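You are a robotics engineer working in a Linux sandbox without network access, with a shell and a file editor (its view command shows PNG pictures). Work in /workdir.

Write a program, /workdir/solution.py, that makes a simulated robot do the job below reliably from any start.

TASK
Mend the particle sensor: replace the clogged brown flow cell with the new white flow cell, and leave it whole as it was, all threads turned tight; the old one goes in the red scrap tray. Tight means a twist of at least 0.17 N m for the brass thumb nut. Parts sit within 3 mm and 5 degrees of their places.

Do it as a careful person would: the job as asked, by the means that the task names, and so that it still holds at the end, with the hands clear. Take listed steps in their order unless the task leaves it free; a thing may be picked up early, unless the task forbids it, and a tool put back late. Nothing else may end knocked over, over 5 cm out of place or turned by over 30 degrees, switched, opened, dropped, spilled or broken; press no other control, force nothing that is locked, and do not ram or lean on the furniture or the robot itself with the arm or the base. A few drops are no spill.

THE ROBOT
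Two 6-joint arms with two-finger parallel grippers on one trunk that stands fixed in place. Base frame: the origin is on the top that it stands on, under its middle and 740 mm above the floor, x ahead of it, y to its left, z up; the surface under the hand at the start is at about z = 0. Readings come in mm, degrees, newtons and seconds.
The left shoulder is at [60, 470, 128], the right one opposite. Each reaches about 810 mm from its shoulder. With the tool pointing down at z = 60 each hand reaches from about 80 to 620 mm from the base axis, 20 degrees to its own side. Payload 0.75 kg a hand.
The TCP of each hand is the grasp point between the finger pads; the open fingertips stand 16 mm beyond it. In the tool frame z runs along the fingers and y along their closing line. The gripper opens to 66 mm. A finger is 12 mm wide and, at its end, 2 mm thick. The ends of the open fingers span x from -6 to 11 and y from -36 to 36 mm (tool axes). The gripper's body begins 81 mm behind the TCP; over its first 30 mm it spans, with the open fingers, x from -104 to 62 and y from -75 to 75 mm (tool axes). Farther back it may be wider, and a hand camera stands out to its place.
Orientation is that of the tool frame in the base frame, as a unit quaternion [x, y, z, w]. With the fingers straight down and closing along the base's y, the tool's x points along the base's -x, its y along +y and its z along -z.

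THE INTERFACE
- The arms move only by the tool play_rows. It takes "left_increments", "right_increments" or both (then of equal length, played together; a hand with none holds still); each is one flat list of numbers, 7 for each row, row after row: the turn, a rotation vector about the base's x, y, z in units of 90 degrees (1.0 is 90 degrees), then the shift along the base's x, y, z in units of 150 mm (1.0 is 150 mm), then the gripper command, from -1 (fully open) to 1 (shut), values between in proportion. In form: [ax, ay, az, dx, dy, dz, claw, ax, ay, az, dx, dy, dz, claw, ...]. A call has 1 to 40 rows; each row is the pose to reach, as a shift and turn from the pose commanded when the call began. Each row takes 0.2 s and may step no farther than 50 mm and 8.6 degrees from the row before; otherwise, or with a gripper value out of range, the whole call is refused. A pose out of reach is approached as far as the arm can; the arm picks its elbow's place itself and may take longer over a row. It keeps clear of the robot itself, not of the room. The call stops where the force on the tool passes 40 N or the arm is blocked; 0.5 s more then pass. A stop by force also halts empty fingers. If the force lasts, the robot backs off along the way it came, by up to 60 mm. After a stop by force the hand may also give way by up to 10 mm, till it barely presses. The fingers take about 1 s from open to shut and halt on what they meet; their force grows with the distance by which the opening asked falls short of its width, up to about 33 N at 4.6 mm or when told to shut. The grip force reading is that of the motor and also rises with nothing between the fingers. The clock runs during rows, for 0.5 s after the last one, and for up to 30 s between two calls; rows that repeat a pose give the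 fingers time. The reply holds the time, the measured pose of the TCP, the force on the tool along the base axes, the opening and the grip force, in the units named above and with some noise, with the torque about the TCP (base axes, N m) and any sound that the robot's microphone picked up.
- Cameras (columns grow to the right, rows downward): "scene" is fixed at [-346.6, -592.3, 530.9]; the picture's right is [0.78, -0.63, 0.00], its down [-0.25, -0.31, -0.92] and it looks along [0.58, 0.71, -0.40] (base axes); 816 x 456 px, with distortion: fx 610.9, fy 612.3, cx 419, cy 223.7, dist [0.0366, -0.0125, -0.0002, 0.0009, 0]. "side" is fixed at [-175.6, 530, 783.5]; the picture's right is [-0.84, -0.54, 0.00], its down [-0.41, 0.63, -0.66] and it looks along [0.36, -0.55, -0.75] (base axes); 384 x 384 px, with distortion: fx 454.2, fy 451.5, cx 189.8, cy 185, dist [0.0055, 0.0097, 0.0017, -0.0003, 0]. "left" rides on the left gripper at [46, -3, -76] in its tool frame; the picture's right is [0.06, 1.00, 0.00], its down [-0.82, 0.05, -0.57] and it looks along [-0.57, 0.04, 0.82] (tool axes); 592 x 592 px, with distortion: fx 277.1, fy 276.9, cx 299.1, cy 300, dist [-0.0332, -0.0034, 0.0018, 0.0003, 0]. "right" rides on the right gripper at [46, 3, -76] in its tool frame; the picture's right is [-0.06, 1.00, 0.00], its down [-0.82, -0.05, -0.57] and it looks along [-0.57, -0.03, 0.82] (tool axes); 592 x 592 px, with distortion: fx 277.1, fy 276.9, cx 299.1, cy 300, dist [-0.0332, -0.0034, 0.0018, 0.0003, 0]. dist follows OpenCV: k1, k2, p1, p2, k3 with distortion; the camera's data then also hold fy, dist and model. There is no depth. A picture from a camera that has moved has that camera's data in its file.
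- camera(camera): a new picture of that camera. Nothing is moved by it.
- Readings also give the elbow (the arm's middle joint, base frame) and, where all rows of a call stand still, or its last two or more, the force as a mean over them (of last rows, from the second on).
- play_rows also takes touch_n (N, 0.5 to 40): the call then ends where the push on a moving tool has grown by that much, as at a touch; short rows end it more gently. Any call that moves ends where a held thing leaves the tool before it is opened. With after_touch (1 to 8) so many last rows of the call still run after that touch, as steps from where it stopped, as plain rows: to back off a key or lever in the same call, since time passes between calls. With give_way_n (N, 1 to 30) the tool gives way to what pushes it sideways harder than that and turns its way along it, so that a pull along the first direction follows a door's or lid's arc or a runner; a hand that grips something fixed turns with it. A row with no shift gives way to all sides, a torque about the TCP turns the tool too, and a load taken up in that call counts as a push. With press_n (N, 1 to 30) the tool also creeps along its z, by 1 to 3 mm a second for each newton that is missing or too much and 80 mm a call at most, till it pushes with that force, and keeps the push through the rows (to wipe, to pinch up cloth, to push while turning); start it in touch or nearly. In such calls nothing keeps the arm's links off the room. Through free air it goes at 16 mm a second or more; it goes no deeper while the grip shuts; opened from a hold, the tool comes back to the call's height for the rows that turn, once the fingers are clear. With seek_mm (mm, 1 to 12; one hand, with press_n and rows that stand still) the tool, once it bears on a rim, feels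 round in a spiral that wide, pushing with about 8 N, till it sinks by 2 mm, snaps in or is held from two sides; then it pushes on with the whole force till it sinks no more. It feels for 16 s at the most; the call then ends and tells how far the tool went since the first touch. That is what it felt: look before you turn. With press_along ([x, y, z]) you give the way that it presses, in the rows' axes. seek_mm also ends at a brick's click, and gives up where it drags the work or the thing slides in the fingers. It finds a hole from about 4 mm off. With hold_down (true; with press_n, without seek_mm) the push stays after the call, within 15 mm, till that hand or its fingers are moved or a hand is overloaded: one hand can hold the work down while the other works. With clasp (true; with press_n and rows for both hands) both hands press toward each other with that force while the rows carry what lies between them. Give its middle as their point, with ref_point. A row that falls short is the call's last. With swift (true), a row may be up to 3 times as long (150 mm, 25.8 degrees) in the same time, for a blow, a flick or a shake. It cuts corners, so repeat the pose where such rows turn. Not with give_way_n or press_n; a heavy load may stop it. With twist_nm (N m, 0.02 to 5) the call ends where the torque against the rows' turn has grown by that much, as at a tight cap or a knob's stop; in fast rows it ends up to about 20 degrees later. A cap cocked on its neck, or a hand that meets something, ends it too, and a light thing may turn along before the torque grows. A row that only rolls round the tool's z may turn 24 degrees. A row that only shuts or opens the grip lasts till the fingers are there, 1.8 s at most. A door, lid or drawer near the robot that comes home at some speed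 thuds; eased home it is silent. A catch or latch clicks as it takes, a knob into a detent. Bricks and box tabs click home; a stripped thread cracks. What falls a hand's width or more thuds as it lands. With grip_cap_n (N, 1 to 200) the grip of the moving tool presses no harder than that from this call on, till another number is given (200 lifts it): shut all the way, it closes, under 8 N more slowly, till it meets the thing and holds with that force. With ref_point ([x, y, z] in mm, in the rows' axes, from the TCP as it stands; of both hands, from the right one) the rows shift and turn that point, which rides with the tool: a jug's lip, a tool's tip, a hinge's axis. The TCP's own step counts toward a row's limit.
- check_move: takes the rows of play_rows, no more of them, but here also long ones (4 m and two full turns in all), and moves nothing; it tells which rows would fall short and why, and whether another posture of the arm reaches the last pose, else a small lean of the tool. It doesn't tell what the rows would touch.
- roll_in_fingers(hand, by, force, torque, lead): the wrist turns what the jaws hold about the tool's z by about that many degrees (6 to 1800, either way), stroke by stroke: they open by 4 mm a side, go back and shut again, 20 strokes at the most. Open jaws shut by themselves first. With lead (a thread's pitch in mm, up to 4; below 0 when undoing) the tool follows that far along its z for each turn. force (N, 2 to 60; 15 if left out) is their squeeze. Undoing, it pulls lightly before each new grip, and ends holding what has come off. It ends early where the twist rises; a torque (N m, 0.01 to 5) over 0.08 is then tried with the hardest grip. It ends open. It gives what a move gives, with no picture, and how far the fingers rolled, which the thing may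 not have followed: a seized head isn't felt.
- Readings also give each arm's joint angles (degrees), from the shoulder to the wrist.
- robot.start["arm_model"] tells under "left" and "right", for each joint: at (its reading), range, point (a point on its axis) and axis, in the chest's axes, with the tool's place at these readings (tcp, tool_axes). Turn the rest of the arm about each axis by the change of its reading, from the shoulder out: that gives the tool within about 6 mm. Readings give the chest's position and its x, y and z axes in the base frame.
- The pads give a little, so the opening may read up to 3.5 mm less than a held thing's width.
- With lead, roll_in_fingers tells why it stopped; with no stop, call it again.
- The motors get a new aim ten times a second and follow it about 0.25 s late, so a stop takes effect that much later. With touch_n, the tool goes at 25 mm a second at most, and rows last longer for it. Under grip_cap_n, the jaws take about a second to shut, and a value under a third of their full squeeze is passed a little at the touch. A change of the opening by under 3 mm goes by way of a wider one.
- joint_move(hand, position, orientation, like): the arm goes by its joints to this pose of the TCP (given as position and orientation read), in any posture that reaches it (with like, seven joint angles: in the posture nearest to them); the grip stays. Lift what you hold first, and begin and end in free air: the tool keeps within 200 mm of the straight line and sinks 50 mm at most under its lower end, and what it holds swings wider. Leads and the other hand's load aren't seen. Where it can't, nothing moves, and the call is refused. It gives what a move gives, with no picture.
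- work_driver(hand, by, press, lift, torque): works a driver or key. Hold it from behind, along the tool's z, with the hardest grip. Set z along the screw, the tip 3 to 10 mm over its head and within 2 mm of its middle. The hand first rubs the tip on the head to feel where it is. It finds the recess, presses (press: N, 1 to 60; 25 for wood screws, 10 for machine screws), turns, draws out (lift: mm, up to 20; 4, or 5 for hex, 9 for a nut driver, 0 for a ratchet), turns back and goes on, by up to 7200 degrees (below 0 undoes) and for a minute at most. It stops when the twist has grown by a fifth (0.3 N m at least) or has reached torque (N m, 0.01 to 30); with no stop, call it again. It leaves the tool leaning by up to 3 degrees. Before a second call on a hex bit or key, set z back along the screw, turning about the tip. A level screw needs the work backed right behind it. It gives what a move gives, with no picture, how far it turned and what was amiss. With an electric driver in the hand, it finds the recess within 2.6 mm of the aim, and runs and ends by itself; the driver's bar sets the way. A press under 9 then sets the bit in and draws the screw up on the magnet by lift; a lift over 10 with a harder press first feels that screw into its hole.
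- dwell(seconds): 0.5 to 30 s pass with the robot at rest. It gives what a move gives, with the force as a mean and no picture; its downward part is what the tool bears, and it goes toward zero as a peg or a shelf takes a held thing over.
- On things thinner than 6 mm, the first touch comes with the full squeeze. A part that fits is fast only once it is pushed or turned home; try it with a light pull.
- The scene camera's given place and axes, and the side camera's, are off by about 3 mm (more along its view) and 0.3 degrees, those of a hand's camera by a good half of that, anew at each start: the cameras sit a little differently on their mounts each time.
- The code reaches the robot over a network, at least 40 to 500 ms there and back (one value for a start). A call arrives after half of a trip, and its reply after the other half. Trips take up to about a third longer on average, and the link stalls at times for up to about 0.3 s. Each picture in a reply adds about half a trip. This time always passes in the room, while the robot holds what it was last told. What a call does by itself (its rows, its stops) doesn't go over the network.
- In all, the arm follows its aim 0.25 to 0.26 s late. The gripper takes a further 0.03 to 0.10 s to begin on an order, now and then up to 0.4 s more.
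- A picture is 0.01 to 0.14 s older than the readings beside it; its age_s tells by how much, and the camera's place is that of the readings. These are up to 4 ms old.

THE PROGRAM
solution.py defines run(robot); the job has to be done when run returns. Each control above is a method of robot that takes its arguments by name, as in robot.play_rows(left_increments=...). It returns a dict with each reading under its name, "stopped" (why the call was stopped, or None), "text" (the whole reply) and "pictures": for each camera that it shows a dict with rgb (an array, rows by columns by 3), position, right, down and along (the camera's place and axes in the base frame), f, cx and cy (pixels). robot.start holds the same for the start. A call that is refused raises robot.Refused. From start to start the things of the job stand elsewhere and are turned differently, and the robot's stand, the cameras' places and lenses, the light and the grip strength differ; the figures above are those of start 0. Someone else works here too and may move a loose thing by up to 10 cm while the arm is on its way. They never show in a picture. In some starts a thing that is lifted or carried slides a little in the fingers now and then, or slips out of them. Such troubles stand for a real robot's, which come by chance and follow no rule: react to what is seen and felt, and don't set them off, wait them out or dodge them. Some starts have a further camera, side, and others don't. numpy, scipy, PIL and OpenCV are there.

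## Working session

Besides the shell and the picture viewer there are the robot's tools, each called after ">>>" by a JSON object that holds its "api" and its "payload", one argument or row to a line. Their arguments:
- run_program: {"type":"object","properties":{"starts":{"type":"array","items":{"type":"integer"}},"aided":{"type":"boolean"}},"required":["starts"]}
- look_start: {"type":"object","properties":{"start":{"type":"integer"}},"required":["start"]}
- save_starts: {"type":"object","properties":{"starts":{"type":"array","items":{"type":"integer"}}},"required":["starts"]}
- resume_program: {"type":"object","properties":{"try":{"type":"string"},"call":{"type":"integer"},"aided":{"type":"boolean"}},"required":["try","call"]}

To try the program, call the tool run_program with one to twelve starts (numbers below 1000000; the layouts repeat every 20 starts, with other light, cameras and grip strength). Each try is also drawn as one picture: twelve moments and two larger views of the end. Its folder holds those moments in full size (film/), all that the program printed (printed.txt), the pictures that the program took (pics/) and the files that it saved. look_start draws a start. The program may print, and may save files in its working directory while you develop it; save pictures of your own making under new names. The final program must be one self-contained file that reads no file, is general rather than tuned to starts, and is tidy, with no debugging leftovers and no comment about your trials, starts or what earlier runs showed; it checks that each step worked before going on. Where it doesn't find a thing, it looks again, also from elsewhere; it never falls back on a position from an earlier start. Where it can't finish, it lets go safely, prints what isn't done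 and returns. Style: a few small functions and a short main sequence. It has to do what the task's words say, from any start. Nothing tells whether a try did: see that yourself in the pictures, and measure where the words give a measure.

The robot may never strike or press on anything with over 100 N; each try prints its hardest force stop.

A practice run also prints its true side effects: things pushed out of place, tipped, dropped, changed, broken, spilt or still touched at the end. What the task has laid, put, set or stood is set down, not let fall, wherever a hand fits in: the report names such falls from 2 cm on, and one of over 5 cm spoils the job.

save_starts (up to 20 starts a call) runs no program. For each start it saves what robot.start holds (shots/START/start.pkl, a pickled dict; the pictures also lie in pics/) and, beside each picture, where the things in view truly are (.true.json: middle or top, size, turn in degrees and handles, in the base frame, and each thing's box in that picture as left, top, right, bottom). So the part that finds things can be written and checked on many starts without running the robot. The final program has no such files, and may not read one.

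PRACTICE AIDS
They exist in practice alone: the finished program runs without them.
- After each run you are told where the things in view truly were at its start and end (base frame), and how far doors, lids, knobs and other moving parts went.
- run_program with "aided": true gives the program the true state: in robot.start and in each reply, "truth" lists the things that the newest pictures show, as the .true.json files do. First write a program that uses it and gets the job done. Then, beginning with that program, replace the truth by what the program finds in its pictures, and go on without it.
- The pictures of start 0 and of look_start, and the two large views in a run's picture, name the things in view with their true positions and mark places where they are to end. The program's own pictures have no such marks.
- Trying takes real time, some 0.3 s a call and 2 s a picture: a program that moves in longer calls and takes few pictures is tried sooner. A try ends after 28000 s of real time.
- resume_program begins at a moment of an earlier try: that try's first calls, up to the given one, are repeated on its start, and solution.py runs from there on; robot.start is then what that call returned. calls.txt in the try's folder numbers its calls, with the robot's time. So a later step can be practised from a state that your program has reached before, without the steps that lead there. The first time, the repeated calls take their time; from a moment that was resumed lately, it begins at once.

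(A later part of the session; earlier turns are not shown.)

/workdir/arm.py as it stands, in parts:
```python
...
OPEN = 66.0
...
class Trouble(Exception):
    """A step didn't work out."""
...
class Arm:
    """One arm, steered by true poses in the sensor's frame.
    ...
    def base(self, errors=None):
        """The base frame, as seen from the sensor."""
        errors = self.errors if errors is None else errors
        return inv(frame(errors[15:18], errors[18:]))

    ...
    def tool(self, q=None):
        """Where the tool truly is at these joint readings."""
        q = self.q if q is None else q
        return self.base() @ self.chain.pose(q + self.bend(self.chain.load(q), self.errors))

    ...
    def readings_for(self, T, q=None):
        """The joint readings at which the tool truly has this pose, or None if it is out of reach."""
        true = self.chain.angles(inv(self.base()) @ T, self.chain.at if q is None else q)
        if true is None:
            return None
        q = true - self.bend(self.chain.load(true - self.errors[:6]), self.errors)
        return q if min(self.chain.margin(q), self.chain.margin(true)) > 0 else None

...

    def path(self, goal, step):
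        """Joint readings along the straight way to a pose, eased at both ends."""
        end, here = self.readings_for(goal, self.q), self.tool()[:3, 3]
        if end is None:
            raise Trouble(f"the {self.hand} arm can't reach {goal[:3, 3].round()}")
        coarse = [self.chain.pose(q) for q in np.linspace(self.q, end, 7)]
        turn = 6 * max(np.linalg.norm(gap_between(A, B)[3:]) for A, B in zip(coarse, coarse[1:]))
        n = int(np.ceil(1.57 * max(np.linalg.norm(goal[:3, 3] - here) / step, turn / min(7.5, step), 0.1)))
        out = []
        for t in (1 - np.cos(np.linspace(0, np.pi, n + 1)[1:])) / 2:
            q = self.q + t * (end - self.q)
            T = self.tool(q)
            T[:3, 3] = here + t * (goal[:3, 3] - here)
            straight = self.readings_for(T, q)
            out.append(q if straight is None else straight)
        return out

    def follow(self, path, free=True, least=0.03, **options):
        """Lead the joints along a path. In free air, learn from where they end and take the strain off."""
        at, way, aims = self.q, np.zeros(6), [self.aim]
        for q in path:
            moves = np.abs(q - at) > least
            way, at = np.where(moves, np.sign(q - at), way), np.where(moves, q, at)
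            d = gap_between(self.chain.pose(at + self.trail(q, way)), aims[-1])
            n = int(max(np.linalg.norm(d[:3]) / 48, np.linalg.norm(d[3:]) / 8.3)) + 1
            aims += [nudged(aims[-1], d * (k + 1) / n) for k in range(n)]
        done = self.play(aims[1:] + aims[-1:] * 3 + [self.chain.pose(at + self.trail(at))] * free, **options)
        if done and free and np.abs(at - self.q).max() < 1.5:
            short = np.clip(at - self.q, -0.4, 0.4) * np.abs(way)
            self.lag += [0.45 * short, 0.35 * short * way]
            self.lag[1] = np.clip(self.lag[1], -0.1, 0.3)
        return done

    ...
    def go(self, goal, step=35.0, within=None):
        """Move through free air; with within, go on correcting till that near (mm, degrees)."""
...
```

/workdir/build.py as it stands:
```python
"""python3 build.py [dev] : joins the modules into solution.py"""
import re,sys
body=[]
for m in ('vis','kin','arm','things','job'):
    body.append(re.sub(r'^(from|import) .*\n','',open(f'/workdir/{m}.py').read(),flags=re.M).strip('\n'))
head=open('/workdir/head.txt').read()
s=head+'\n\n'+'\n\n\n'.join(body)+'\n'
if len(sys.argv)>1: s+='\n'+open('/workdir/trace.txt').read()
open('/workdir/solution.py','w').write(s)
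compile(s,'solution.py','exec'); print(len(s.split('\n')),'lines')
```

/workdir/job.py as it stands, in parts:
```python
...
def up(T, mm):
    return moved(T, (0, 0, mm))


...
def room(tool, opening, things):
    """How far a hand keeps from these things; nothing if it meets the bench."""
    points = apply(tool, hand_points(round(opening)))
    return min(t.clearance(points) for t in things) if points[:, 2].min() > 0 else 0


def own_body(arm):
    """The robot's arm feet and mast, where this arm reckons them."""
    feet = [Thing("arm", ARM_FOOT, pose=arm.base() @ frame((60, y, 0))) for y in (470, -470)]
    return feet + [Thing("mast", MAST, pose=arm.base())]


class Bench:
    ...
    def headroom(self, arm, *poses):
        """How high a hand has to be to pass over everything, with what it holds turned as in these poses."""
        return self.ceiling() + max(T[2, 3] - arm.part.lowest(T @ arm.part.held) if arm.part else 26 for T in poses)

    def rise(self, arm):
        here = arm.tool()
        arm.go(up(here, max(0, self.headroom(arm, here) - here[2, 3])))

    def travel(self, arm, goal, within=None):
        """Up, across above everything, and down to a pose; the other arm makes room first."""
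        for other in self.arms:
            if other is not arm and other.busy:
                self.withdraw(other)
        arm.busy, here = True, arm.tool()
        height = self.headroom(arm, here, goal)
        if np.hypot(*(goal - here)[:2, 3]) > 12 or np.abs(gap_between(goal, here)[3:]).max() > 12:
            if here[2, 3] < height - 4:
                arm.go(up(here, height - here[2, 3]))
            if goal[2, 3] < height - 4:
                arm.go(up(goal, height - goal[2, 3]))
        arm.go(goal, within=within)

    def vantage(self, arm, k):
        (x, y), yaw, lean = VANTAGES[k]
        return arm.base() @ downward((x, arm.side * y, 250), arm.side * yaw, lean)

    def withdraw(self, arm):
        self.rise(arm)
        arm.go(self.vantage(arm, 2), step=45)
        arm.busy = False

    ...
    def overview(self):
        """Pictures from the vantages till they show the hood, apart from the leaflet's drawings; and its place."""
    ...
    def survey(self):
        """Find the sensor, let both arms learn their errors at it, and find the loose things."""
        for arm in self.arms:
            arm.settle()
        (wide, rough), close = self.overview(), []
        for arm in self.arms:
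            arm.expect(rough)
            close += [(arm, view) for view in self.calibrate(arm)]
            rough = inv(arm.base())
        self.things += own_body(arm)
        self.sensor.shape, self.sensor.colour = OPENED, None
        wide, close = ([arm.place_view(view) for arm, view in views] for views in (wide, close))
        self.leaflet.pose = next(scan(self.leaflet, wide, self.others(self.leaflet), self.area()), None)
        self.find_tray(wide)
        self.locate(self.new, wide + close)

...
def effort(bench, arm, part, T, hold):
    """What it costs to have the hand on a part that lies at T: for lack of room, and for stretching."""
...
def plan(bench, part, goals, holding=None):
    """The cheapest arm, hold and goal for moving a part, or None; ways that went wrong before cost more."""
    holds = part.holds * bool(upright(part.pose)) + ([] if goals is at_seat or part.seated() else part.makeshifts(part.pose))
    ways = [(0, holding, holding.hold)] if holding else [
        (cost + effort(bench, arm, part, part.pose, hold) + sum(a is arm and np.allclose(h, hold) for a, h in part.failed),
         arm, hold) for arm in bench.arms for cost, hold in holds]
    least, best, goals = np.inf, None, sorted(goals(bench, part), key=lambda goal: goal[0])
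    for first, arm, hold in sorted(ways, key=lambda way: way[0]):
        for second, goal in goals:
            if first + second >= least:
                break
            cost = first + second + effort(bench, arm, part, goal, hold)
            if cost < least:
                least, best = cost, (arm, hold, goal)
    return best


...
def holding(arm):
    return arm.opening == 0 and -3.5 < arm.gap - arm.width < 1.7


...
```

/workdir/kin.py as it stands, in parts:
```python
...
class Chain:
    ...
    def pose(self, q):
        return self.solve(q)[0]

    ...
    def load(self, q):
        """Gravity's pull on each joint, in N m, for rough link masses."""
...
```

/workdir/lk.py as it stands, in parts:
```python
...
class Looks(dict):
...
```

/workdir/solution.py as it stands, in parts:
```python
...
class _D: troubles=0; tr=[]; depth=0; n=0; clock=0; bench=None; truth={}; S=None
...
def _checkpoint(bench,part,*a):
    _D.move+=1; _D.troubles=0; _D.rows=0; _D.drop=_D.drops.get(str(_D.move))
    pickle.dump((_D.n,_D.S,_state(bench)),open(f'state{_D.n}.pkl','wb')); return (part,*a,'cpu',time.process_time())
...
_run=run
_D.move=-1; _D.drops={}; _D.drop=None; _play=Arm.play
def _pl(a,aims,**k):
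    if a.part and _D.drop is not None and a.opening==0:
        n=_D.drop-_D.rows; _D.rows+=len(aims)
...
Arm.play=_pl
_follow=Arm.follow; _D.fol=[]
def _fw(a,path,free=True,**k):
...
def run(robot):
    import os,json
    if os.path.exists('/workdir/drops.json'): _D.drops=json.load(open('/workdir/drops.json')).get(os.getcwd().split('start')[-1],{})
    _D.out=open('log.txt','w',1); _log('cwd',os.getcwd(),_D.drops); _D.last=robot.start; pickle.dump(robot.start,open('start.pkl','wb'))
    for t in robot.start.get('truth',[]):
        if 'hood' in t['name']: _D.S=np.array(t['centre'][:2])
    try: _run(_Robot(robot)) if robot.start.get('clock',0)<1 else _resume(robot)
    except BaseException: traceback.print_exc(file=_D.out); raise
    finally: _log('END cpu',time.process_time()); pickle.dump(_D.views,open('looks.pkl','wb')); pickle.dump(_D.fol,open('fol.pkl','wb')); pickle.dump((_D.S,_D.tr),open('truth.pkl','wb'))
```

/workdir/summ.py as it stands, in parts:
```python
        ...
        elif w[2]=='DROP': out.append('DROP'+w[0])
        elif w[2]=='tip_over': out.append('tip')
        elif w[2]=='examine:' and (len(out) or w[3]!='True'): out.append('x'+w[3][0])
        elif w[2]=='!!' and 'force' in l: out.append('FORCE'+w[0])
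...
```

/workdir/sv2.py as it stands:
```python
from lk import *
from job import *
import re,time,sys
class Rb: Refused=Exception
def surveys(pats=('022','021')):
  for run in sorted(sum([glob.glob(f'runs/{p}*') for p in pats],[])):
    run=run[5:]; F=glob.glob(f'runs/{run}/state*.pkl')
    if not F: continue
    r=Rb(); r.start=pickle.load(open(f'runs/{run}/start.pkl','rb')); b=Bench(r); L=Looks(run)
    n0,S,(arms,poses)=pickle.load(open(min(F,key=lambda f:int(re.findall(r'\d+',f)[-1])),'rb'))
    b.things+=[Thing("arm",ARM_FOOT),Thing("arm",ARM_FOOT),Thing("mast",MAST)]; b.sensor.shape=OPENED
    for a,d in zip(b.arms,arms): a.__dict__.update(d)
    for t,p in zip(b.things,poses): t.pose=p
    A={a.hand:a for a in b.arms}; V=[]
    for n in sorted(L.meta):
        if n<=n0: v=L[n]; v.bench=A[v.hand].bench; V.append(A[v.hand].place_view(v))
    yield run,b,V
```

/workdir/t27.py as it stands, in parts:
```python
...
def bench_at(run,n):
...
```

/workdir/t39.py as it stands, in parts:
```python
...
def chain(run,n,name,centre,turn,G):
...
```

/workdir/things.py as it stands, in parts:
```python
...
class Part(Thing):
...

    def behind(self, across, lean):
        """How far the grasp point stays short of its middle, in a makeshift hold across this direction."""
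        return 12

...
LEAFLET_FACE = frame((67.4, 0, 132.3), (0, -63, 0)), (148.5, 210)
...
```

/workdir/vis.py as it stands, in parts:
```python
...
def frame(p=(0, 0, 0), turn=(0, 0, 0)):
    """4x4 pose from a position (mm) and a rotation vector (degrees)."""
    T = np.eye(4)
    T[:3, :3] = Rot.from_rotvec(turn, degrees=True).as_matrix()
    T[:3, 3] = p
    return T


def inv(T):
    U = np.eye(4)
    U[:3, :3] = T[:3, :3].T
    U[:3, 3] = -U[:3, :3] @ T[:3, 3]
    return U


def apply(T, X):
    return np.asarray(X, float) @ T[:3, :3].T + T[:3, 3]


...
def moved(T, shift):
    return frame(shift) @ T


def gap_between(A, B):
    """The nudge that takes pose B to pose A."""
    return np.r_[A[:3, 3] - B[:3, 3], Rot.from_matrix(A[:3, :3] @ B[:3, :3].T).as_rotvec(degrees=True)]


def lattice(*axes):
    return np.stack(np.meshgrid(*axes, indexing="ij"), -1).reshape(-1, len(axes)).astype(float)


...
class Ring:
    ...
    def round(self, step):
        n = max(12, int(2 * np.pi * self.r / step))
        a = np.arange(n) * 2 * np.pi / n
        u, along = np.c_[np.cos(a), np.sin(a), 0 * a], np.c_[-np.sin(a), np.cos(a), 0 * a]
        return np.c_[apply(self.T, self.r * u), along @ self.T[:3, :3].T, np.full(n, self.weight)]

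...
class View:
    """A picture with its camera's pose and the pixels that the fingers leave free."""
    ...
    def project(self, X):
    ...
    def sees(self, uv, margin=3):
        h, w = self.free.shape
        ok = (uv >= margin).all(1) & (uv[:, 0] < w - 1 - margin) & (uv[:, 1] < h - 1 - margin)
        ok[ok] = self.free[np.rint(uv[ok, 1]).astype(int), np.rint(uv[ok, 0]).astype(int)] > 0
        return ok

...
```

```bash
cd /workdir && python3 - <<'EOF'
s=open('arm.py').read()
old=s[s.index('    def path(self, goal, step):'):s.index('    def follow(self')]
new='''    def path(self, goal, step, start=None):
        """Joint readings along the straight way to a pose, eased at both ends."""
        start = self.q if start is None else start
        end, here = self.readings_for(goal, start), self.tool(start)[:3, 3]
        if end is None:
            raise Trouble(f"the {self.hand} arm can't reach {goal[:3, 3].round()}")
        coarse = [self.chain.pose(q) for q in np.linspace(start, end, 7)]
        turn = 6 * max(np.linalg.norm(gap_between(A, B)[3:]) for A, B in zip(coarse, coarse[1:]))
        n = int(np.ceil(1.57 * max(np.linalg.norm(goal[:3, 3] - here) / step, turn / min(7.5, step), 0.1)))
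        out = []
        for t in (1 - np.cos(np.linspace(0, np.pi, n + 1)[1:])) / 2:
            q = start + t * (end - start)
            T = self.tool(q)
            T[:3, 3] = here + t * (goal[:3, 3] - here)
            straight = self.readings_for(T, q)
            out.append(q if straight is None else straight)
        return out

'''
s=s.replace(old,new)
open('arm.py','w').write(s)
s=open('job.py').read()
old=s[s.index('    def travel(self, arm, goal, within=None):'):s.index('    def vantage(self')]
new='''    def passable(self, arm, stops):
        """Whether a hand gets from stop to stop without sweeping through anything tall."""
        tall, path = own_body(arm) + [self.leaflet] * (self.leaflet.pose is not None), [arm.q]
        for T in stops:
            if arm.readings_for(T, path[-1]) is None:
                return False
            path = arm.path(T, 45, path[-1])
            if any(room(arm.tool(q), OPEN, tall) < 2 for q in path[::2]):
                return False
        return True

    def cross(self, arm, goal, step=35):
        """Go to a pose at height: straight, or else by way of a place where the hand has room to turn."""
        here = arm.tool()
        shifts = [apply(frame(turn=(0, 0, way)), (far, 0, 0)) for far, way in lattice((70, 140), range(0, 360, 45))]
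        routes = [[goal]] + [[moved(here, shift), moved(goal, shift), goal] for shift in shifts]
        for T in next((route for route in routes if self.passable(arm, route)), [goal]):
            arm.go(T, step)

    def travel(self, arm, goal):
        """Up, across above everything, and down to a pose; the other arm makes room first."""
        for other in self.arms:
            if other is not arm and other.busy:
                self.withdraw(other)
        arm.busy, here = True, arm.tool()
        height = self.headroom(arm, here, goal)
        if np.hypot(*(goal - here)[:2, 3]) > 12 or np.abs(gap_between(goal, here)[3:]).max() > 12:
            if here[2, 3] < height - 4:
                arm.go(up(here, height - here[2, 3]))
            if goal[2, 3] >= height - 4:
                return self.cross(arm, goal)
            self.cross(arm, up(goal, height - goal[2, 3]))
        arm.go(goal)

'''
s=s.replace(old,new)
s=s.replace('''        self.rise(arm)
        arm.go(self.vantage(arm, 2), step=45)
''','''        self.rise(arm)
        self.cross(arm, self.vantage(arm, 2), step=45)
''')
s=s.replace('''        (wide, rough), close = self.overview(), []
''','''        (wide, rough), close = self.overview(), []
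        self.leaflet.pose = None
''')
old=s[s.index("    ways = [(0, holding, holding.hold)] if holding else ["):s.index("    least, best, goals = np.inf")]
new='''    ways = [(0, holding, holding.hold)] if holding else [
        (cost + effort(bench, arm, part, part.pose, hold) + part.failures(arm, hold) ** 2, arm, hold)
        for arm in bench.arms for cost, hold in holds]
'''
s=s.replace(old,new)
open('job.py','w').write(s)
s=open('things.py').read()
s=s.replace('''    def behind(self, across, lean):
        """How far''','''    def failures(self, arm, hold):
        return sum(a is arm and np.allclose(h, hold) for a, h in self.failed)

    def behind(self, across, lean):
        """How far''')
open('things.py','w').write(s)
EOF
grep -n "travel(" job.py | grep within
cat > t44.py <<'EOF'
"""how often would the direct way be refused, and is there a detour"""
from t27 import *
np.set_printoptions(precision=0)
for d in sorted(glob.glob('runs/030_start*'))[int(sys.argv[1])::2]:
    run=d[5:]; F=pickle.load(open(d+'/fol.pkl','rb')); out=[]; N=0
    first=min(int(re.findall(r'\d+',f)[-1]) for f in glob.glob(d+'/state*.pkl'))
    for n,h,q0,path,free,k,lag,aim0,aim1,q1,r,f in F:
        if len(path)<8 or n<12: continue
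        b=bench_at(run,n); a=b.arms[h=='right']; a.q=q0; goal=a.tool(path[-1])
        if n<first: b.leaflet.pose=None
        if min(goal[2,3],a.tool()[2,3])<125: continue
        N+=1
        if not b.passable(a,[goal]):
            got=[]; a.go=lambda T,step:got.append(T); t0=time.time(); b.cross(a,goal)
            B=inv(a.base()); out.append(f"{n}{h[0]} {apply(B,a.tool()[:3,3])}>{apply(B,goal[:3,3])} {(got[0]-a.tool())[:2,3] if len(got)>1 else 'none'} {time.time()-t0:.1f}s")
    print(run,N,out,flush=True)
EOF
(python3 t44.py 0 & python3 t44.py 1; wait) 2>&1 | cut -c1-600
```

```text
030_start41 36 []
030_start40 41 []
030_start43 40 []
030_start42 42 []
030_start45 38 []
030_start44 41 ['166l [ 92. 134. 139.]>[150. -49. 140.] [70.  0.] 0.1s']
030_start46 41 []
030_start47 51 []
030_start49 47 ['368r [  84. -184.  137.]>[137.  16. 137.] [70.  0.] 0.1s']
030_start48 56 []
030_start50 37 ['25l [ 91. -60. 154.]>[ 76. 109. 150.] [70.  0.] 0.1s']
030_start51 54 ['525r [277.  80. 133.]>[  17. -117.  135.] [-49. -49.] 0.3s', '542r [  20. -117.  140.]>[  25. -108.  140.] [70.  0.] 0.2s', '548r [  20. -113.  140.]>[  25. -108.  140.] [70.  0.] 0.1s', '554r [  19. -112.  140.]>[  25. -108.  140.] [70.  0.] 0.1s', '560r [  19. -112.  140.]>[  25. -108.  140.] [70.  0.] 0.1s', '566r [  18. -113.  141.]>[  25. -108.  140.] [70.  0.] 0.1s']
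```

```bash
cd /workdir && python3 - <<'EOF'
s=open('trace.txt').read()
a=s.index("_D.move=-1; _D.drops={}"); b=s.index("_follow=Arm.follow")
s=s[:a]+"_D.move=-1\n_wrap(Bench,'passable',after=lambda r,b,a,stops:(r,len(stops)))\n"+s[b:]
s=s.replace("; _D.rows=0; _D.drop=_D.drops.get(str(_D.move))","")
s=s.replace("""    if os.path.exists('/workdir/drops.json'): _D.drops=json.load(open('/workdir/drops.json')).get(os.getcwd().split('start')[-1],{})
""","").replace(",os.getcwd(),_D.drops)",",os.getcwd())")
open('trace.txt','w').write(s)
s=open('summ.py').read()
s=s.replace("        elif w[2]=='tip_over': out.append('tip')\n","        elif w[2]=='passable:' and w[3]=='False': out.append('det')\n")
open('summ.py','w').write(s)
EOF
rm -f drops.json; grep -n -i drop trace.txt; python3 build.py dev; mkdir -p old/b031 && cp vis.py kin.py arm.py things.py job.py head.txt old/b031/
```

```text
1773 lines
```

>>> {"api": "run_program", "payload": {
  "starts": [52,53,54,55,56,57,58,59,60,61,62,63],
  "aided": true
}}

```text
start 52: the program ran to its end; ended at 1049 s after 519 calls; force stops 0; side effects: none; picture: runs/031_start52/film.png
truly, at the start (base frame, mm): white flow cell middle [114.0, -281.0, 31.0], turned -123.0 degrees; blue sensor hood middle [245.0, -50.0, 59.0], turned -90.0 degrees; brass thumb nut middle [245.0, 24.0, 95.0], turned -90.0 degrees; brass thumb nut middle [245.0, -124.0, 95.0], turned -90.0 degrees; scrap top [258.0, 274.0, 4.0], turned -78.0 degrees; sensor leaflet middle [470.0, 14.0, 133.0], turned -94.0 degrees; red scrap tray middle [258.0, 274.0, 14.0], turned -78.0 degrees
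truly, at the end (base frame, mm): white flow cell middle [245.0, -50.0, 49.0], turned -90.0 degrees; blue sensor hood middle [246.0, -50.0, 59.0], turned -90.0 degrees; brass thumb nut middle [245.0, 24.0, 95.0], turned 10.0 degrees; brass thumb nut middle [245.0, -124.0, 95.0], turned 28.0 degrees; clogged brown flow cell middle [253.0, 278.0, 35.0], turned -50.0 degrees; scrap top [258.0, 274.0, 4.0], turned -78.0 degrees; red scrap tray middle [258.0, 274.0, 14.0], turned -78.0 degrees
The sensor is mended.

start 53: the program ran to its end; ended at 940 s after 501 calls; force stops 0; side effects: none; picture: runs/031_start53/film.png
truly, at the start (base frame, mm): white flow cell middle [101.0, -162.0, 31.0], turned 120.0 degrees; blue sensor hood middle [145.0, 50.0, 59.0], turned -90.0 degrees; brass thumb nut middle [145.0, 124.0, 95.0], turned -90.0 degrees; brass thumb nut middle [145.0, -24.0, 95.0], turned -90.0 degrees; scrap top [281.0, 371.0, 4.0], turned -115.0 degrees; red scrap tray middle [281.0, 371.0, 14.0], turned -115.0 degrees; sealed swab carton middle [505.0, 500.0, 28.0], turned -85.0 degrees; sensor leaflet middle [429.0, 35.0, 133.0], turned -87.0 degrees
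truly, at the end (base frame, mm): white flow cell middle [145.0, 50.0, 49.0], turned 90.0 degrees; blue sensor hood middle [145.0, 50.0, 59.0], turned -90.0 degrees; brass thumb nut middle [145.0, 124.0, 95.0], turned 19.0 degrees; brass thumb nut middle [145.0, -24.0, 95.0], turned 20.0 degrees; clogged brown flow cell middle [279.0, 377.0, 35.0], turned -20.0 degrees; scrap top [281.0, 371.0, 4.0], turned -115.0 degrees; red scrap tray middle [281.0, 371.0, 14.0], turned -115.0 degrees; sealed swab carton middle [505.0, 500.0, 28.0], turned -85.0 degrees; sensor leaflet middle [429.0, 35.0, 133.0], turned -87.0 degrees
The sensor is mended.

start 54: the program ran to its end; ended at 1152 s after 578 calls; force stops 0; side effects: none; picture: runs/031_start54/film.png
truly, at the start (base frame, mm): white flow cell middle [222.0, -277.0, 31.0], turned -114.0 degrees; blue sensor hood middle [295.0, 0.0, 59.0], turned -90.0 degrees; brass thumb nut middle [295.0, 74.0, 95.0], turned -90.0 degrees; brass thumb nut middle [295.0, -74.0, 95.0], turned -90.0 degrees; scrap top [210.0, 293.0, 4.0], turned -71.0 degrees; sensor leaflet middle [501.0, 10.0, 133.0], turned -88.0 degrees; red scrap tray middle [210.0, 293.0, 14.0], turned -71.0 degrees
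truly, at the end (base frame, mm): white flow cell middle [295.0, 0.0, 49.0], turned -90.0 degrees; blue sensor hood middle [296.0, 1.0, 59.0], turned -90.0 degrees; brass thumb nut middle [295.0, 74.0, 95.0], turned 30.0 degrees; brass thumb nut middle [295.0, -74.0, 95.0], turned 30.0 degrees; clogged brown flow cell middle [202.0, 295.0, 35.0], turned -40.0 degrees; scrap top [210.0, 293.0, 4.0], turned -71.0 degrees; red scrap tray middle [210.0, 293.0, 14.0], turned -71.0 degrees
the keeper bar slipped from the fingers; trying again
the keeper bar slipped from the fingers; trying again
The sensor is mended.

start 55: the program ran to its end; ended at 1042 s after 522 calls; force stops 0; side effects: none; picture: runs/031_start55/film.png
truly, at the start (base frame, mm): white flow cell middle [99.0, -113.0, 31.0], turned -23.0 degrees; blue sensor hood middle [195.0, 50.0, 59.0], turned -90.0 degrees; brass thumb nut middle [195.0, 124.0, 95.0], turned -90.0 degrees; brass thumb nut middle [195.0, -24.0, 95.0], turned -90.0 degrees; scrap top [182.0, 279.0, 4.0], turned -56.0 degrees; sensor leaflet middle [466.0, 49.0, 133.0], turned -90.0 degrees; sealed swab carton middle [555.0, 500.0, 28.0], turned -85.0 degrees; red scrap tray middle [182.0, 279.0, 14.0], turned -56.0 degrees
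truly, at the end (base frame, mm): white flow cell middle [195.0, 50.0, 49.0], turned -90.0 degrees; blue sensor hood middle [195.0, 50.0, 59.0], turned -90.0 degrees; brass thumb nut middle [195.0, 124.0, 95.0], turned 17.0 degrees; brass thumb nut middle [195.0, -24.0, 95.0], turned 103.0 degrees; clogged brown flow cell middle [176.0, 278.0, 35.0], turned -55.0 degrees; scrap top [183.0, 279.0, 4.0], turned -56.0 degrees; red scrap tray middle [183.0, 279.0, 14.0], turned -56.0 degrees; sensor leaflet middle [466.0, 49.0, 133.0], turned -90.0 degrees
The sensor is mended.

start 56: the program ran to its end; ended at 1151 s after 531 calls; force stops 0; side effects: none; picture: runs/031_start56/film.png
truly, at the start (base frame, mm): white flow cell middle [100.0, -244.0, 31.0], turned 147.0 degrees; blue sensor hood middle [145.0, -50.0, 59.0], turned -90.0 degrees; brass thumb nut middle [145.0, 24.0, 95.0], turned -90.0 degrees; brass thumb nut middle [145.0, -124.0, 95.0], turned -90.0 degrees; scrap top [135.0, 277.0, 4.0], turned -125.0 degrees; sensor leaflet middle [427.0, -113.0, 133.0], turned -75.0 degrees; red scrap tray middle [135.0, 277.0, 14.0], turned -125.0 degrees
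truly, at the end (base frame, mm): white flow cell middle [145.0, -50.0, 49.0], turned 90.0 degrees; blue sensor hood middle [145.0, -49.0, 59.0], turned -90.0 degrees; brass thumb nut middle [145.0, 24.0, 95.0], turned 20.0 degrees; brass thumb nut middle [145.0, -124.0, 95.0], turned -8.0 degrees; clogged brown flow cell middle [132.0, 279.0, 35.0], turned -56.0 degrees; scrap top [136.0, 277.0, 4.0], turned -125.0 degrees; red scrap tray middle [136.0, 277.0, 14.0], turned -125.0 degrees; sensor leaflet middle [427.0, -113.0, 133.0], turned -75.0 degrees; sealed swab carton middle [505.0, 400.0, 28.0], turned -85.0 degrees
the thumb nut slipped from the fingers; trying again
The sensor is mended.

start 57: the program ran to its end; ended at 1004 s after 523 calls; force stops 0; side effects: none; picture: runs/031_start57/film.png
truly, at the start (base frame, mm): white flow cell middle [145.0, -165.0, 31.0], turned -134.0 degrees; blue sensor hood middle [195.0, 0.0, 59.0], turned -90.0 degrees; brass thumb nut middle [195.0, 74.0, 95.0], turned -90.0 degrees; brass thumb nut middle [195.0, -74.0, 95.0], turned -90.0 degrees; scrap top [132.0, 202.0, 4.0], turned -74.0 degrees; sensor leaflet middle [425.0, -59.0, 133.0], turned -83.0 degrees; red scrap tray middle [132.0, 202.0, 14.0], turned -74.0 degrees; sealed swab carton middle [555.0, 450.0, 28.0], turned -85.0 degrees
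truly, at the end (base frame, mm): white flow cell middle [195.0, 0.0, 49.0], turned -90.0 degrees; blue sensor hood middle [196.0, 1.0, 59.0], turned -90.0 degrees; brass thumb nut middle [195.0, 74.0, 95.0], turned 16.0 degrees; brass thumb nut middle [195.0, -74.0, 95.0], turned 14.0 degrees; clogged brown flow cell middle [124.0, 204.0, 35.0], turned -80.0 degrees; scrap top [132.0, 202.0, 4.0], turned -74.0 degrees; red scrap tray middle [132.0, 202.0, 14.0], turned -74.0 degrees; sensor leaflet middle [425.0, -59.0, 133.0], turned -83.0 degrees
The sensor is mended.

start 58: the program ran to its end; ended at 940 s after 493 calls; force stops 0; side effects: none; picture: runs/031_start58/film.png
truly, at the start (base frame, mm): white flow cell middle [171.0, -116.0, 31.0], turned -87.0 degrees; blue sensor hood middle [295.0, -100.0, 59.0], turned -90.0 degrees; brass thumb nut middle [295.0, -26.0, 95.0], turned -90.0 degrees; brass thumb nut middle [295.0, -174.0, 95.0], turned -90.0 degrees; scrap top [285.0, 224.0, 4.0], turned -70.0 degrees; sensor leaflet middle [540.0, 19.0, 133.0], turned -99.0 degrees; red scrap tray middle [285.0, 224.0, 14.0], turned -70.0 degrees
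truly, at the end (base frame, mm): white flow cell middle [295.0, -100.0, 49.0], turned -90.0 degrees; blue sensor hood middle [296.0, -100.0, 59.0], turned -90.0 degrees; brass thumb nut middle [295.0, -26.0, 95.0], turned 20.0 degrees; brass thumb nut middle [295.0, -174.0, 95.0], turned 19.0 degrees; clogged brown flow cell middle [284.0, 216.0, 35.0], turned -45.0 degrees; scrap top [285.0, 224.0, 4.0], turned -70.0 degrees; red scrap tray middle [285.0, 224.0, 14.0], turned -70.0 degrees
The sensor is mended.

start 59: the program ran to its end; ended at 963 s after 506 calls; force stops 0; side effects: none; picture: runs/031_start59/film.png
truly, at the start (base frame, mm): white flow cell middle [297.0, -97.0, 31.0], turned -100.0 degrees; blue sensor hood middle [195.0, -100.0, 59.0], turned -90.0 degrees; brass thumb nut middle [195.0, -26.0, 95.0], turned -90.0 degrees; brass thumb nut middle [195.0, -174.0, 95.0], turned -90.0 degrees; scrap top [252.0, 243.0, 4.0], turned -55.0 degrees; sensor leaflet middle [522.0, -175.0, 133.0], turned -93.0 degrees; red scrap tray middle [252.0, 243.0, 14.0], turned -55.0 degrees; sealed swab carton middle [555.0, 350.0, 28.0], turned -85.0 degrees
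truly, at the end (base frame, mm): white flow cell middle [195.0, -100.0, 49.0], turned -90.0 degrees; blue sensor hood middle [196.0, -100.0, 59.0], turned -90.0 degrees; brass thumb nut middle [195.0, -26.0, 95.0], turned 23.0 degrees; brass thumb nut middle [195.0, -174.0, 95.0], turned 40.0 degrees; clogged brown flow cell middle [267.0, 236.0, 35.0], turned -50.0 degrees; scrap top [252.0, 243.0, 4.0], turned -55.0 degrees; red scrap tray middle [252.0, 243.0, 14.0], turned -55.0 degrees; sensor leaflet middle [522.0, -175.0, 133.0], turned -93.0 degrees
The sensor is mended.

start 60: the program ran to its end; ended at 1022 s after 549 calls; force stops 0; side effects: none; picture: runs/031_start60/film.png
truly, at the start (base frame, mm): white flow cell middle [189.0, -207.0, 31.0], turned 20.0 degrees; blue sensor hood middle [195.0, 0.0, 59.0], turned -90.0 degrees; brass thumb nut middle [195.0, 74.0, 95.0], turned -90.0 degrees; brass thumb nut middle [195.0, -74.0, 95.0], turned -90.0 degrees; scrap top [139.0, 231.0, 4.0], turned -64.0 degrees; sensor leaflet middle [392.0, -135.0, 133.0], turned -92.0 degrees; red scrap tray middle [139.0, 231.0, 14.0], turned -64.0 degrees; sealed swab carton middle [555.0, 450.0, 28.0], turned -85.0 degrees
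truly, at the end (base frame, mm): white flow cell middle [195.0, 0.0, 49.0], turned 90.0 degrees; blue sensor hood middle [195.0, 1.0, 59.0], turned -90.0 degrees; brass thumb nut middle [195.0, 74.0, 95.0], turned 17.0 degrees; brass thumb nut middle [195.0, -74.0, 95.0], turned 40.0 degrees; clogged brown flow cell middle [132.0, 235.0, 35.0], turned -60.0 degrees; scrap top [139.0, 231.0, 4.0], turned -64.0 degrees; red scrap tray middle [139.0, 231.0, 14.0], turned -64.0 degrees; sensor leaflet middle [392.0, -135.0, 133.0], turned -92.0 degrees; sealed swab carton middle [555.0, 450.0, 28.0], turned -85.0 degrees
the hood slipped from the fingers; trying again
The sensor is mended.

start 61: the program ran to its end; ended at 1100 s after 532 calls; force stops 0; side effects: none; picture: runs/031_start61/film.png
truly, at the start (base frame, mm): white flow cell middle [152.0, -310.0, 31.0], turned -152.0 degrees; blue sensor hood middle [195.0, -100.0, 59.0], turned -90.0 degrees; brass thumb nut middle [195.0, -26.0, 95.0], turned -90.0 degrees; brass thumb nut middle [195.0, -174.0, 95.0], turned -90.0 degrees; scrap top [246.0, 187.0, 4.0], turned -86.0 degrees; sealed swab carton middle [555.0, 350.0, 28.0], turned -85.0 degrees; sensor leaflet middle [450.0, -147.0, 133.0], turned -83.0 degrees; red scrap tray middle [246.0, 187.0, 14.0], turned -86.0 degrees; sealed gasket carton middle [545.0, 790.0, 30.0], turned -96.0 degrees
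truly, at the end (base frame, mm): white flow cell middle [195.0, -100.0, 49.0], turned -90.0 degrees; red keeper bar middle [195.0, -100.0, 73.0], turned -90.0 degrees; blue sensor hood middle [196.0, -99.0, 59.0], turned -90.0 degrees; brass thumb nut middle [195.0, -26.0, 95.0], turned 18.0 degrees; brass thumb nut middle [195.0, -174.0, 95.0], turned 37.0 degrees; clogged brown flow cell middle [249.0, 182.0, 35.0], turned -80.0 degrees; scrap top [246.0, 187.0, 4.0], turned -86.0 degrees; red scrap tray middle [246.0, 187.0, 14.0], turned -86.0 degrees; sensor leaflet middle [450.0, -147.0, 133.0], turned -83.0 degrees; sealed swab carton middle [555.0, 350.0, 28.0], turned -85.0 degrees
the hood slipped from the fingers; trying again
The sensor is mended.

start 62: the program ran to its end; ended at 951 s after 503 calls; force stops 0; side effects: none; picture: runs/031_start62/film.png
truly, at the start (base frame, mm): white flow cell middle [237.0, -207.0, 31.0], turned 85.0 degrees; blue sensor hood middle [245.0, -50.0, 59.0], turned -90.0 degrees; brass thumb nut middle [245.0, 24.0, 95.0], turned -90.0 degrees; brass thumb nut middle [245.0, -124.0, 95.0], turned -90.0 degrees; scrap top [126.0, 197.0, 4.0], turned -64.0 degrees; sensor leaflet middle [490.0, -4.0, 133.0], turned -92.0 degrees; red scrap tray middle [126.0, 197.0, 14.0], turned -64.0 degrees
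truly, at the end (base frame, mm): white flow cell middle [245.0, -50.0, 49.0], turned 90.0 degrees; blue sensor hood middle [245.0, -50.0, 59.0], turned -90.0 degrees; brass thumb nut middle [245.0, 24.0, 95.0], turned 17.0 degrees; brass thumb nut middle [245.0, -124.0, 95.0], turned 31.0 degrees; clogged brown flow cell middle [126.0, 202.0, 35.0], turned -60.0 degrees; scrap top [126.0, 197.0, 4.0], turned -64.0 degrees; red scrap tray middle [126.0, 197.0, 14.0], turned -64.0 degrees
The sensor is mended.

start 63: the program ran to its end; ended at 1034 s after 506 calls; force stops 0; side effects: none; picture: runs/031_start63/film.png
truly, at the start (base frame, mm): white flow cell middle [99.0, -118.0, 31.0], turned 162.0 degrees; blue sensor hood middle [295.0, -100.0, 59.0], turned -90.0 degrees; brass thumb nut middle [295.0, -26.0, 95.0], turned -90.0 degrees; brass thumb nut middle [295.0, -174.0, 95.0], turned -90.0 degrees; scrap top [312.0, 148.0, 4.0], turned -78.0 degrees; red scrap tray middle [312.0, 148.0, 14.0], turned -78.0 degrees; sensor leaflet middle [528.0, -118.0, 133.0], turned -94.0 degrees
truly, at the end (base frame, mm): white flow cell middle [295.0, -100.0, 49.0], turned 90.0 degrees; blue sensor hood middle [296.0, -100.0, 59.0], turned -90.0 degrees; brass thumb nut middle [295.0, -26.0, 95.0], turned 32.0 degrees; brass thumb nut middle [295.0, -174.0, 95.0], turned -35.0 degrees; clogged brown flow cell middle [308.0, 152.0, 35.0], turned -50.0 degrees; scrap top [312.0, 148.0, 4.0], turned -78.0 degrees; red scrap tray middle [312.0, 148.0, 14.0], turned -78.0 degrees
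The sensor is mended.
```

```bash
cd /workdir; python3 summ.py 031 500
```

```text
52 xF xT |th152 R |th279 L |ho409 R |ke460 R |br508 L |wh572 R |ke629 R |ho684 R |th734 R ok t.34 |th885 L ok t.30
53 |th104 R |th228 L |ho346 L |ke390 L |br430 L |wh477 R |ke530 L |ho585 L |th635 R ok t.32 |th783 L slid(-3,5,-2) ok t.32
54 |th107 R |th236 L |ho366 R |ke417 R [208 the keeper bar slipped from the fingers] loc xT L [247 the keeper bar slipped from the fingers] loc xT L |br620 L |wh669 R |ke724 L |ho780 R |th834 R ok t.35 |th989 L ok t.33
55 |th110 R |th232 L |ho365 L |ke415 L |br460 L |wh509 R seek |ke578 L seek |ho670 L |th719 R ok t.28 |th881 L ok t.33
56 |th115 R [87 the thumb nut slipped from the fingers] loc xT R slid(2,-7,-0) |th340 L |ho478 R |ke534 R |br584 L |wh643 R seek |ke712 R |ho764 R |th819 R ok t.29 |th976 L ok t.26
57 |th104 R |th226 L |ho352 R |ke399 L |br451 L |wh507 R seek |ke562 L |ho617 R |th682 R seek ok t.29 |th844 L ok t.28
58 |th105 R |th228 R |ho342 R |ke387 R |br429 L~20 |wh484 R seek |ke550 R |ho600 R |th648 R ok t.29 |th791 R ok t.32
59 |th106 R |th228 L |ho357 R |ke408 R |br454 L~20 |wh507 R seek |ke566 R |ho618 R |th663 R ok t.30 |th806 L ok t.38
60 |th102 R |th228 L |ho345 L |ke397 L |br439 L |wh484 R |ke536 L |ho595 L [341 the hood slipped from the fingers] loc xT L |th728 R ok t.32 |th867 L ok t.29
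61 |th115 R slid(-2,6,0) |th248 R |ho374 R [181 the hood slipped from the fingers] loc xT R |ke510 R |br557 L~20 |wh615 R |ke672 R |ho732 R |th784 R ok t.35 |th939 R ok t.27
62 |th105 R |th225 L |ho348 R |ke400 R |br445 L |wh499 R |ke551 R seek |ho603 R |th650 R ok t.33 |th795 L ok t.30
63 |th115 R |th245 R |ho368 R |ke419 R |br464 L~20 |wh530 R |ke592 R |ho651 R |th704 R ok t.31 |th863 R ok t.30
```

```bash
cd /workdir && awk '$1>=200 && $1<=283' runs/031_start54/log.txt | grep -v -E "sighted|regrip|passable| go: " | cut -c1-200 | head -32; echo; awk '$1>=222 && $1<=241' runs/030_start48/log.txt | grep -v -E "sighted|regrip|passable" | cut -c1-200; ls runs/031_start60/pics | head -12 | tr '\n' ' '
```

```text
 200   428  check: True keeper [0. -0.3 67.6 0.5 0. 0. ] 0.99 T[0, 0]z68y0t0
 202   432  holding: True 27.40 27.70
 205   437  draw: tool[0.4 -1.9 107.4]y90 [-1.7 -4.5 -0.8]
 206   437  regard: [-0.7 0.2 1.1 0.1 -0.4 0.2] [0.3 -1.1 86.8 0.2 -0.4 -0.2] [98.5 97.4 98.5 97.9] 27.40 T[0, -1]z87y0t1
 206   437  set_down  R keeper [51.2 -208.4 0.  0.  0.  0.3]
 207   440   !!  stopped in row 6 (right hand): the held thing left the tool; the commanded pose is now the measured one
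 208   440   TROUBLE in go the keeper bar slipped from the fingers
 208   440  free_hands 
 211   444  locate keeper
 218   462   examine keeper [76. 32.8 19.5]
 227   485   examine: True keeper [83.3 42.3 0.2 -0. -0. -10.2] [92.9 96.2 98.6] T[84, 42]z0y-10t180
 227   485  plan: (L tool[0. -0. 19.5]y-90 lean0 [49.4 211.6 0. 0. 0. 0.3])
 232   498  check: True keeper [83.5 41.5 -1. -0. 0. -10.2] 0.98 T[84, 42]z0y-10t180
 234   500  check: True keeper [83.6 41.9 -1. -0. 0. -10.3] 0.98 T[84, 42]z0y-10t180
 240   511  holding: True 27.40 27.70
 242   514  draw: tool[83.9 42.1 33.6]y-100 [1.7 -3.4 -3.2]
 243   514  regard: [-0.3 0. -0.5 -0.1 -1. 0. ] [83.9 41.3 14.5 -1.3 -0.3 -10.2] [93.8 94.1 94.4 94.1] 27.40 T[84, 42]z15y-10t179
 243   514  set_down  L keeper [49.4 211.6 0. 0. 0. 0.3]
 246   523   !!  stopped in row 8 (left hand): the held thing left the tool; the commanded pose is now the measured one
 247   524   TROUBLE in go the keeper bar slipped from the fingers
 247   524  free_hands 
 250   529  locate keeper
 257   547   examine keeper [42.8 212.3 20.4]
 265   573   examine: True keeper [45.5 212.7 -0.2 -0. 0. 28.2] [99.3 98.9 99.4] T[46, 213]z0y28t180
 265   573  plan: (L tool[0. 0. 19.5]y-90 lean0 [49.4 211.6 0. 0. 0. 0.3])
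 270   587  check: True keeper [46.4 211.8 -1. -0. -0. 28.2] 0.98 T[46, 213]z0y28t180
 272   589  check: True keeper [46.8 212.2 -1. -0. -0. 28.2] 0.99 T[46, 213]z0y28t180
 274   594  holding: True 27.30 27.70
 276   597  draw: tool[47. 210.7 30.5]y-62 [0.1 -1.1 -4. ]
 277   597  regard: [0.6 0.1 -0.5 -0.1 -0.8 0.1] [46.9 210.9 11.5 -1. -0.1 27.9] [93.6 93.6 93.5 93.6] 27.30 T[46, 212]z12y28t180
 277   597  set_down  L keeper [49.4 211.6 0. 0. 0. 0.3]
 281   605   regard: [1. -0. -1.7 -0.2 0.5 0.1] [48.8 212.9 41.6 1.3 -0.1 0. ] [95.7 95.7 85.1 95.1] 27.30 T[48, 213]z40y0t179

 223   488    go: L tool[19.6 349.7 150. ]y-30 off [-0.3 -0.8 0.1 0.1 0.3 0.1] 
 225   495    go: L tool[67.2 267.2 150. ]y90 off [1.5 -1.2 0.9 -0.5 -0.3 -0.2] 
 226   495   examine: True keeper [70.2 329.1 -1. 0. -0. -4.6] [97. 100. 100.] T[71, 328]z0y-5t180
 226   495  plan: (L tool[0. 0. 19.5]y90 lean0 [40.1 214.5 0. 0. 0. 1. ])
 229   502  go: L tool[70.2 329.1 140. ]y85 off [-0.5 -0.9 0.6 -0. -0.1 -0.1] 
 230   505  go: L tool[70.2 329.1 68.5]y85 off [0.5 -0.1 -0.2 0.1 0. 0.3] 
 231   505  check: True keeper [69.6 329.3 -1. 0. -0. -4.8] 0.98 T[71, 328]z0y-5t180
 232   507  go: L tool[69.6 329.3 42.5]y85 off [0.1 0.5 0. 0.1 -0.1 -0.3] 1.50
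 233   507  check: True keeper [69.5 329.2 -1. 0. -0. -4.8] 0.97 T[71, 328]z0y-5t180
 234   510  go: L tool[69.5 329.2 18.5]y85 off [0.6 0.1 0.5 -0.2 -0.2 0.3] 1
 235   512  holding: True 27.10 27.70
 237   514  draw: tool[70.2 329.2 31.5]y85 [0.9 -1.2 -4.8]
 238   514  regard: [0.9 0.1 1.7 -0.1 -1.1 0. ] [70.1 328.6 10.3 1. -0.1 -4.6] [91. 91.7 91.2 90.8] 27.10 T[71, 328]z12y-4t180
 238   514  set_down  L keeper [40.1 214.5 0. 0. 0. 1. ]
 239   518   !!  stopped in row 9 (left hand): the held thing left the tool; the commanded pose is now the measured one
 240   519   TROUBLE in go the keeper bar slipped from the fingers
 240   519  free_hands 
000_left.json 000_left.png 000_right.json 000_right.png 000_scene.json 000_scene.png 000_side.json 000_side.png 005_left.json 005_left.png 007_right.json 007_right.png 
```

```bash
cd /workdir && python3 - <<'EOF'
from t27 import *
run='031_start58'; L=Looks(run); b=bench_at(run,60)
T=b.leaflet.pose@LEAFLET_FACE[0]
best=[]
for k in sorted(L.meta):
    if k<50: continue
    v=L[k]; P=apply(T,lattice(np.linspace(-140,140,8),np.linspace(-200,200,8),[0]))
    front=(P-v.T[:3,3])@v.T[:3,2]>10
    best.append(((v.sees(v.project(P))&front).sum(),k))
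print(sorted(best)[-3:])
import json
pic=pickle.load(open(f'runs/{run}/start.pkl','rb'))['pictures']
ims=[]
for name in ('scene','side'):
    if name in pic:
        v=View(pic[name]); U=inv(b.arms[0].base())@T
        g=lattice(np.linspace(150,-150,600),np.linspace(212,-212,848),[0]); uv=v.project(apply(U,g)).reshape(600,848,2).astype(np.float32)
        ims.append(cv2.remap(v.rgb,uv[...,0],uv[...,1],cv2.INTER_CUBIC))
for _,k in sorted(best)[-1:]:
    v=L[k]; g=lattice(np.linspace(150,-150,600),np.linspace(212,-212,848),[0]); uv=v.project(apply(T,g)).reshape(600,848,2).astype(np.float32)
    ims.append(cv2.remap(v.rgb,uv[...,0],uv[...,1],cv2.INTER_CUBIC))
cv2.imwrite('v/m.png',np.hstack([ims[0],ims[-1]])[...,::-1])
EOF
ls v | head -40
```

```text
[(np.int64(30), 54), (np.int64(34), 51), (np.int64(37), 248)]
d.pkl
leaf.png
m.png
m2.png
rights.png
scenes0.png
scenes1.png
```

View /workdir/v/m.png

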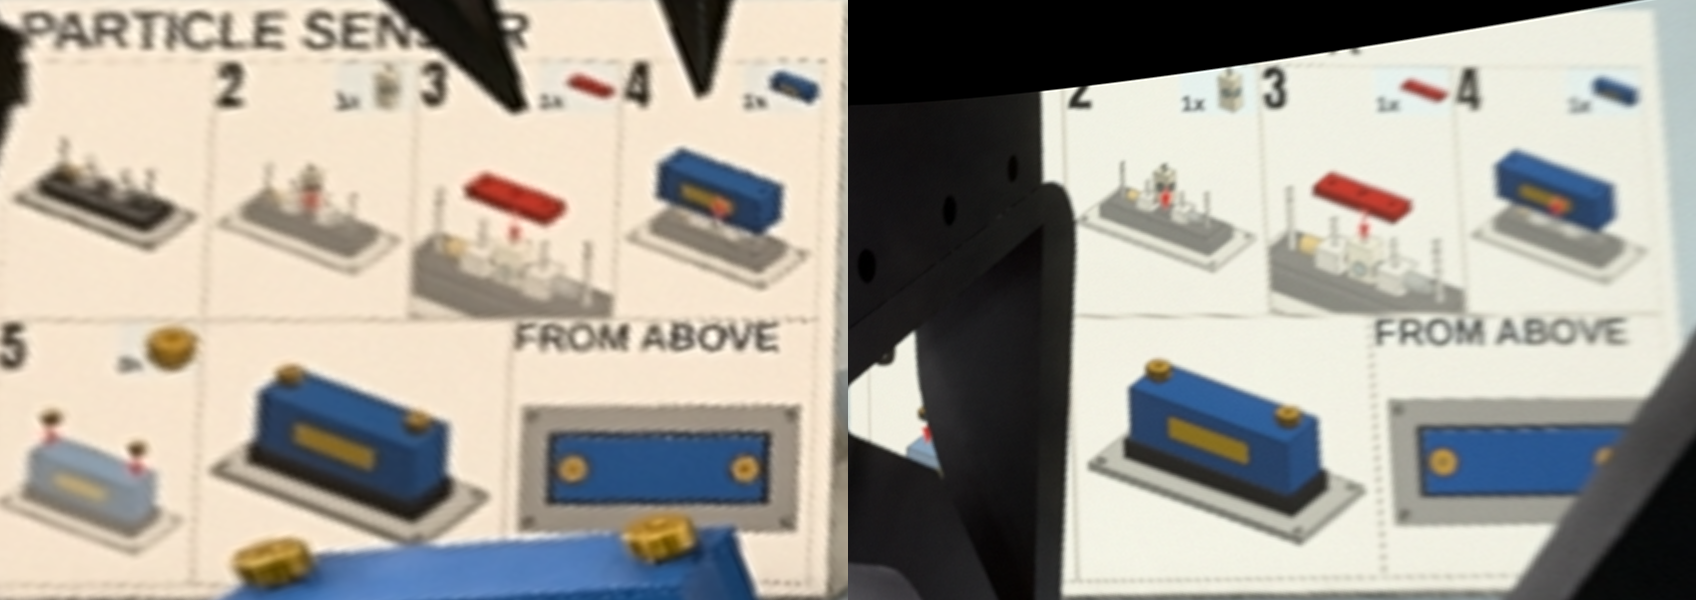

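```bash
cd /workdir && python3 - <<'EOF'
from t27 import *
run='031_start54'; L=Looks(run)
def rect(v,T,hx,hy,s=5):
    g=lattice(np.linspace(hx,-hx,int(2*hx*s)),np.linspace(hy,-hy,int(2*hy*s)),[0]); uv=v.project(apply(T,g)).reshape(int(2*hx*s),int(2*hy*s),2).astype(np.float32)
    return cv2.remap(v.rgb,uv[...,0],uv[...,1],cv2.INTER_CUBIC)
def near(n): return L[max(k for k in L.meta if k<=n)]
row1=[rect(near(200),frame((0,0,78.3)),20,48),rect(near(234),frame((83.6,41.9,9.5),(0,0,-10.3)),20,48)]
b=bench_at(run,60); T=b.new.pose; row2=[]
first=[k for k in sorted(L.meta) if k<60][-3:]
for yaw,d in ((0,9.75),(90,11.77),(180,9.75),(270,11.77)):
    F=T@frame(turn=(0,0,yaw))@frame((d,0,28),(0,90,0))@frame(turn=(0,0,180))
    sc=lambda v:((v.T[:3,3]-F[:3,3])@F[:3,2])/np.linalg.norm(v.T[:3,3]-F[:3,3])**2*v.sees(v.project(F[:3,3]))[0]*((F[:3,3]-v.T[:3,3])@v.T[:3,2]>0)
    v=max((L[k] for k in L.meta if 20<k<330),key=sc)
    row2.append(rect(v,F,36,24))
cv2.imwrite('v/m.png',np.vstack([np.hstack(row1),np.hstack(row2)])[...,::-1])
EOF
```

```text
(no output)
```

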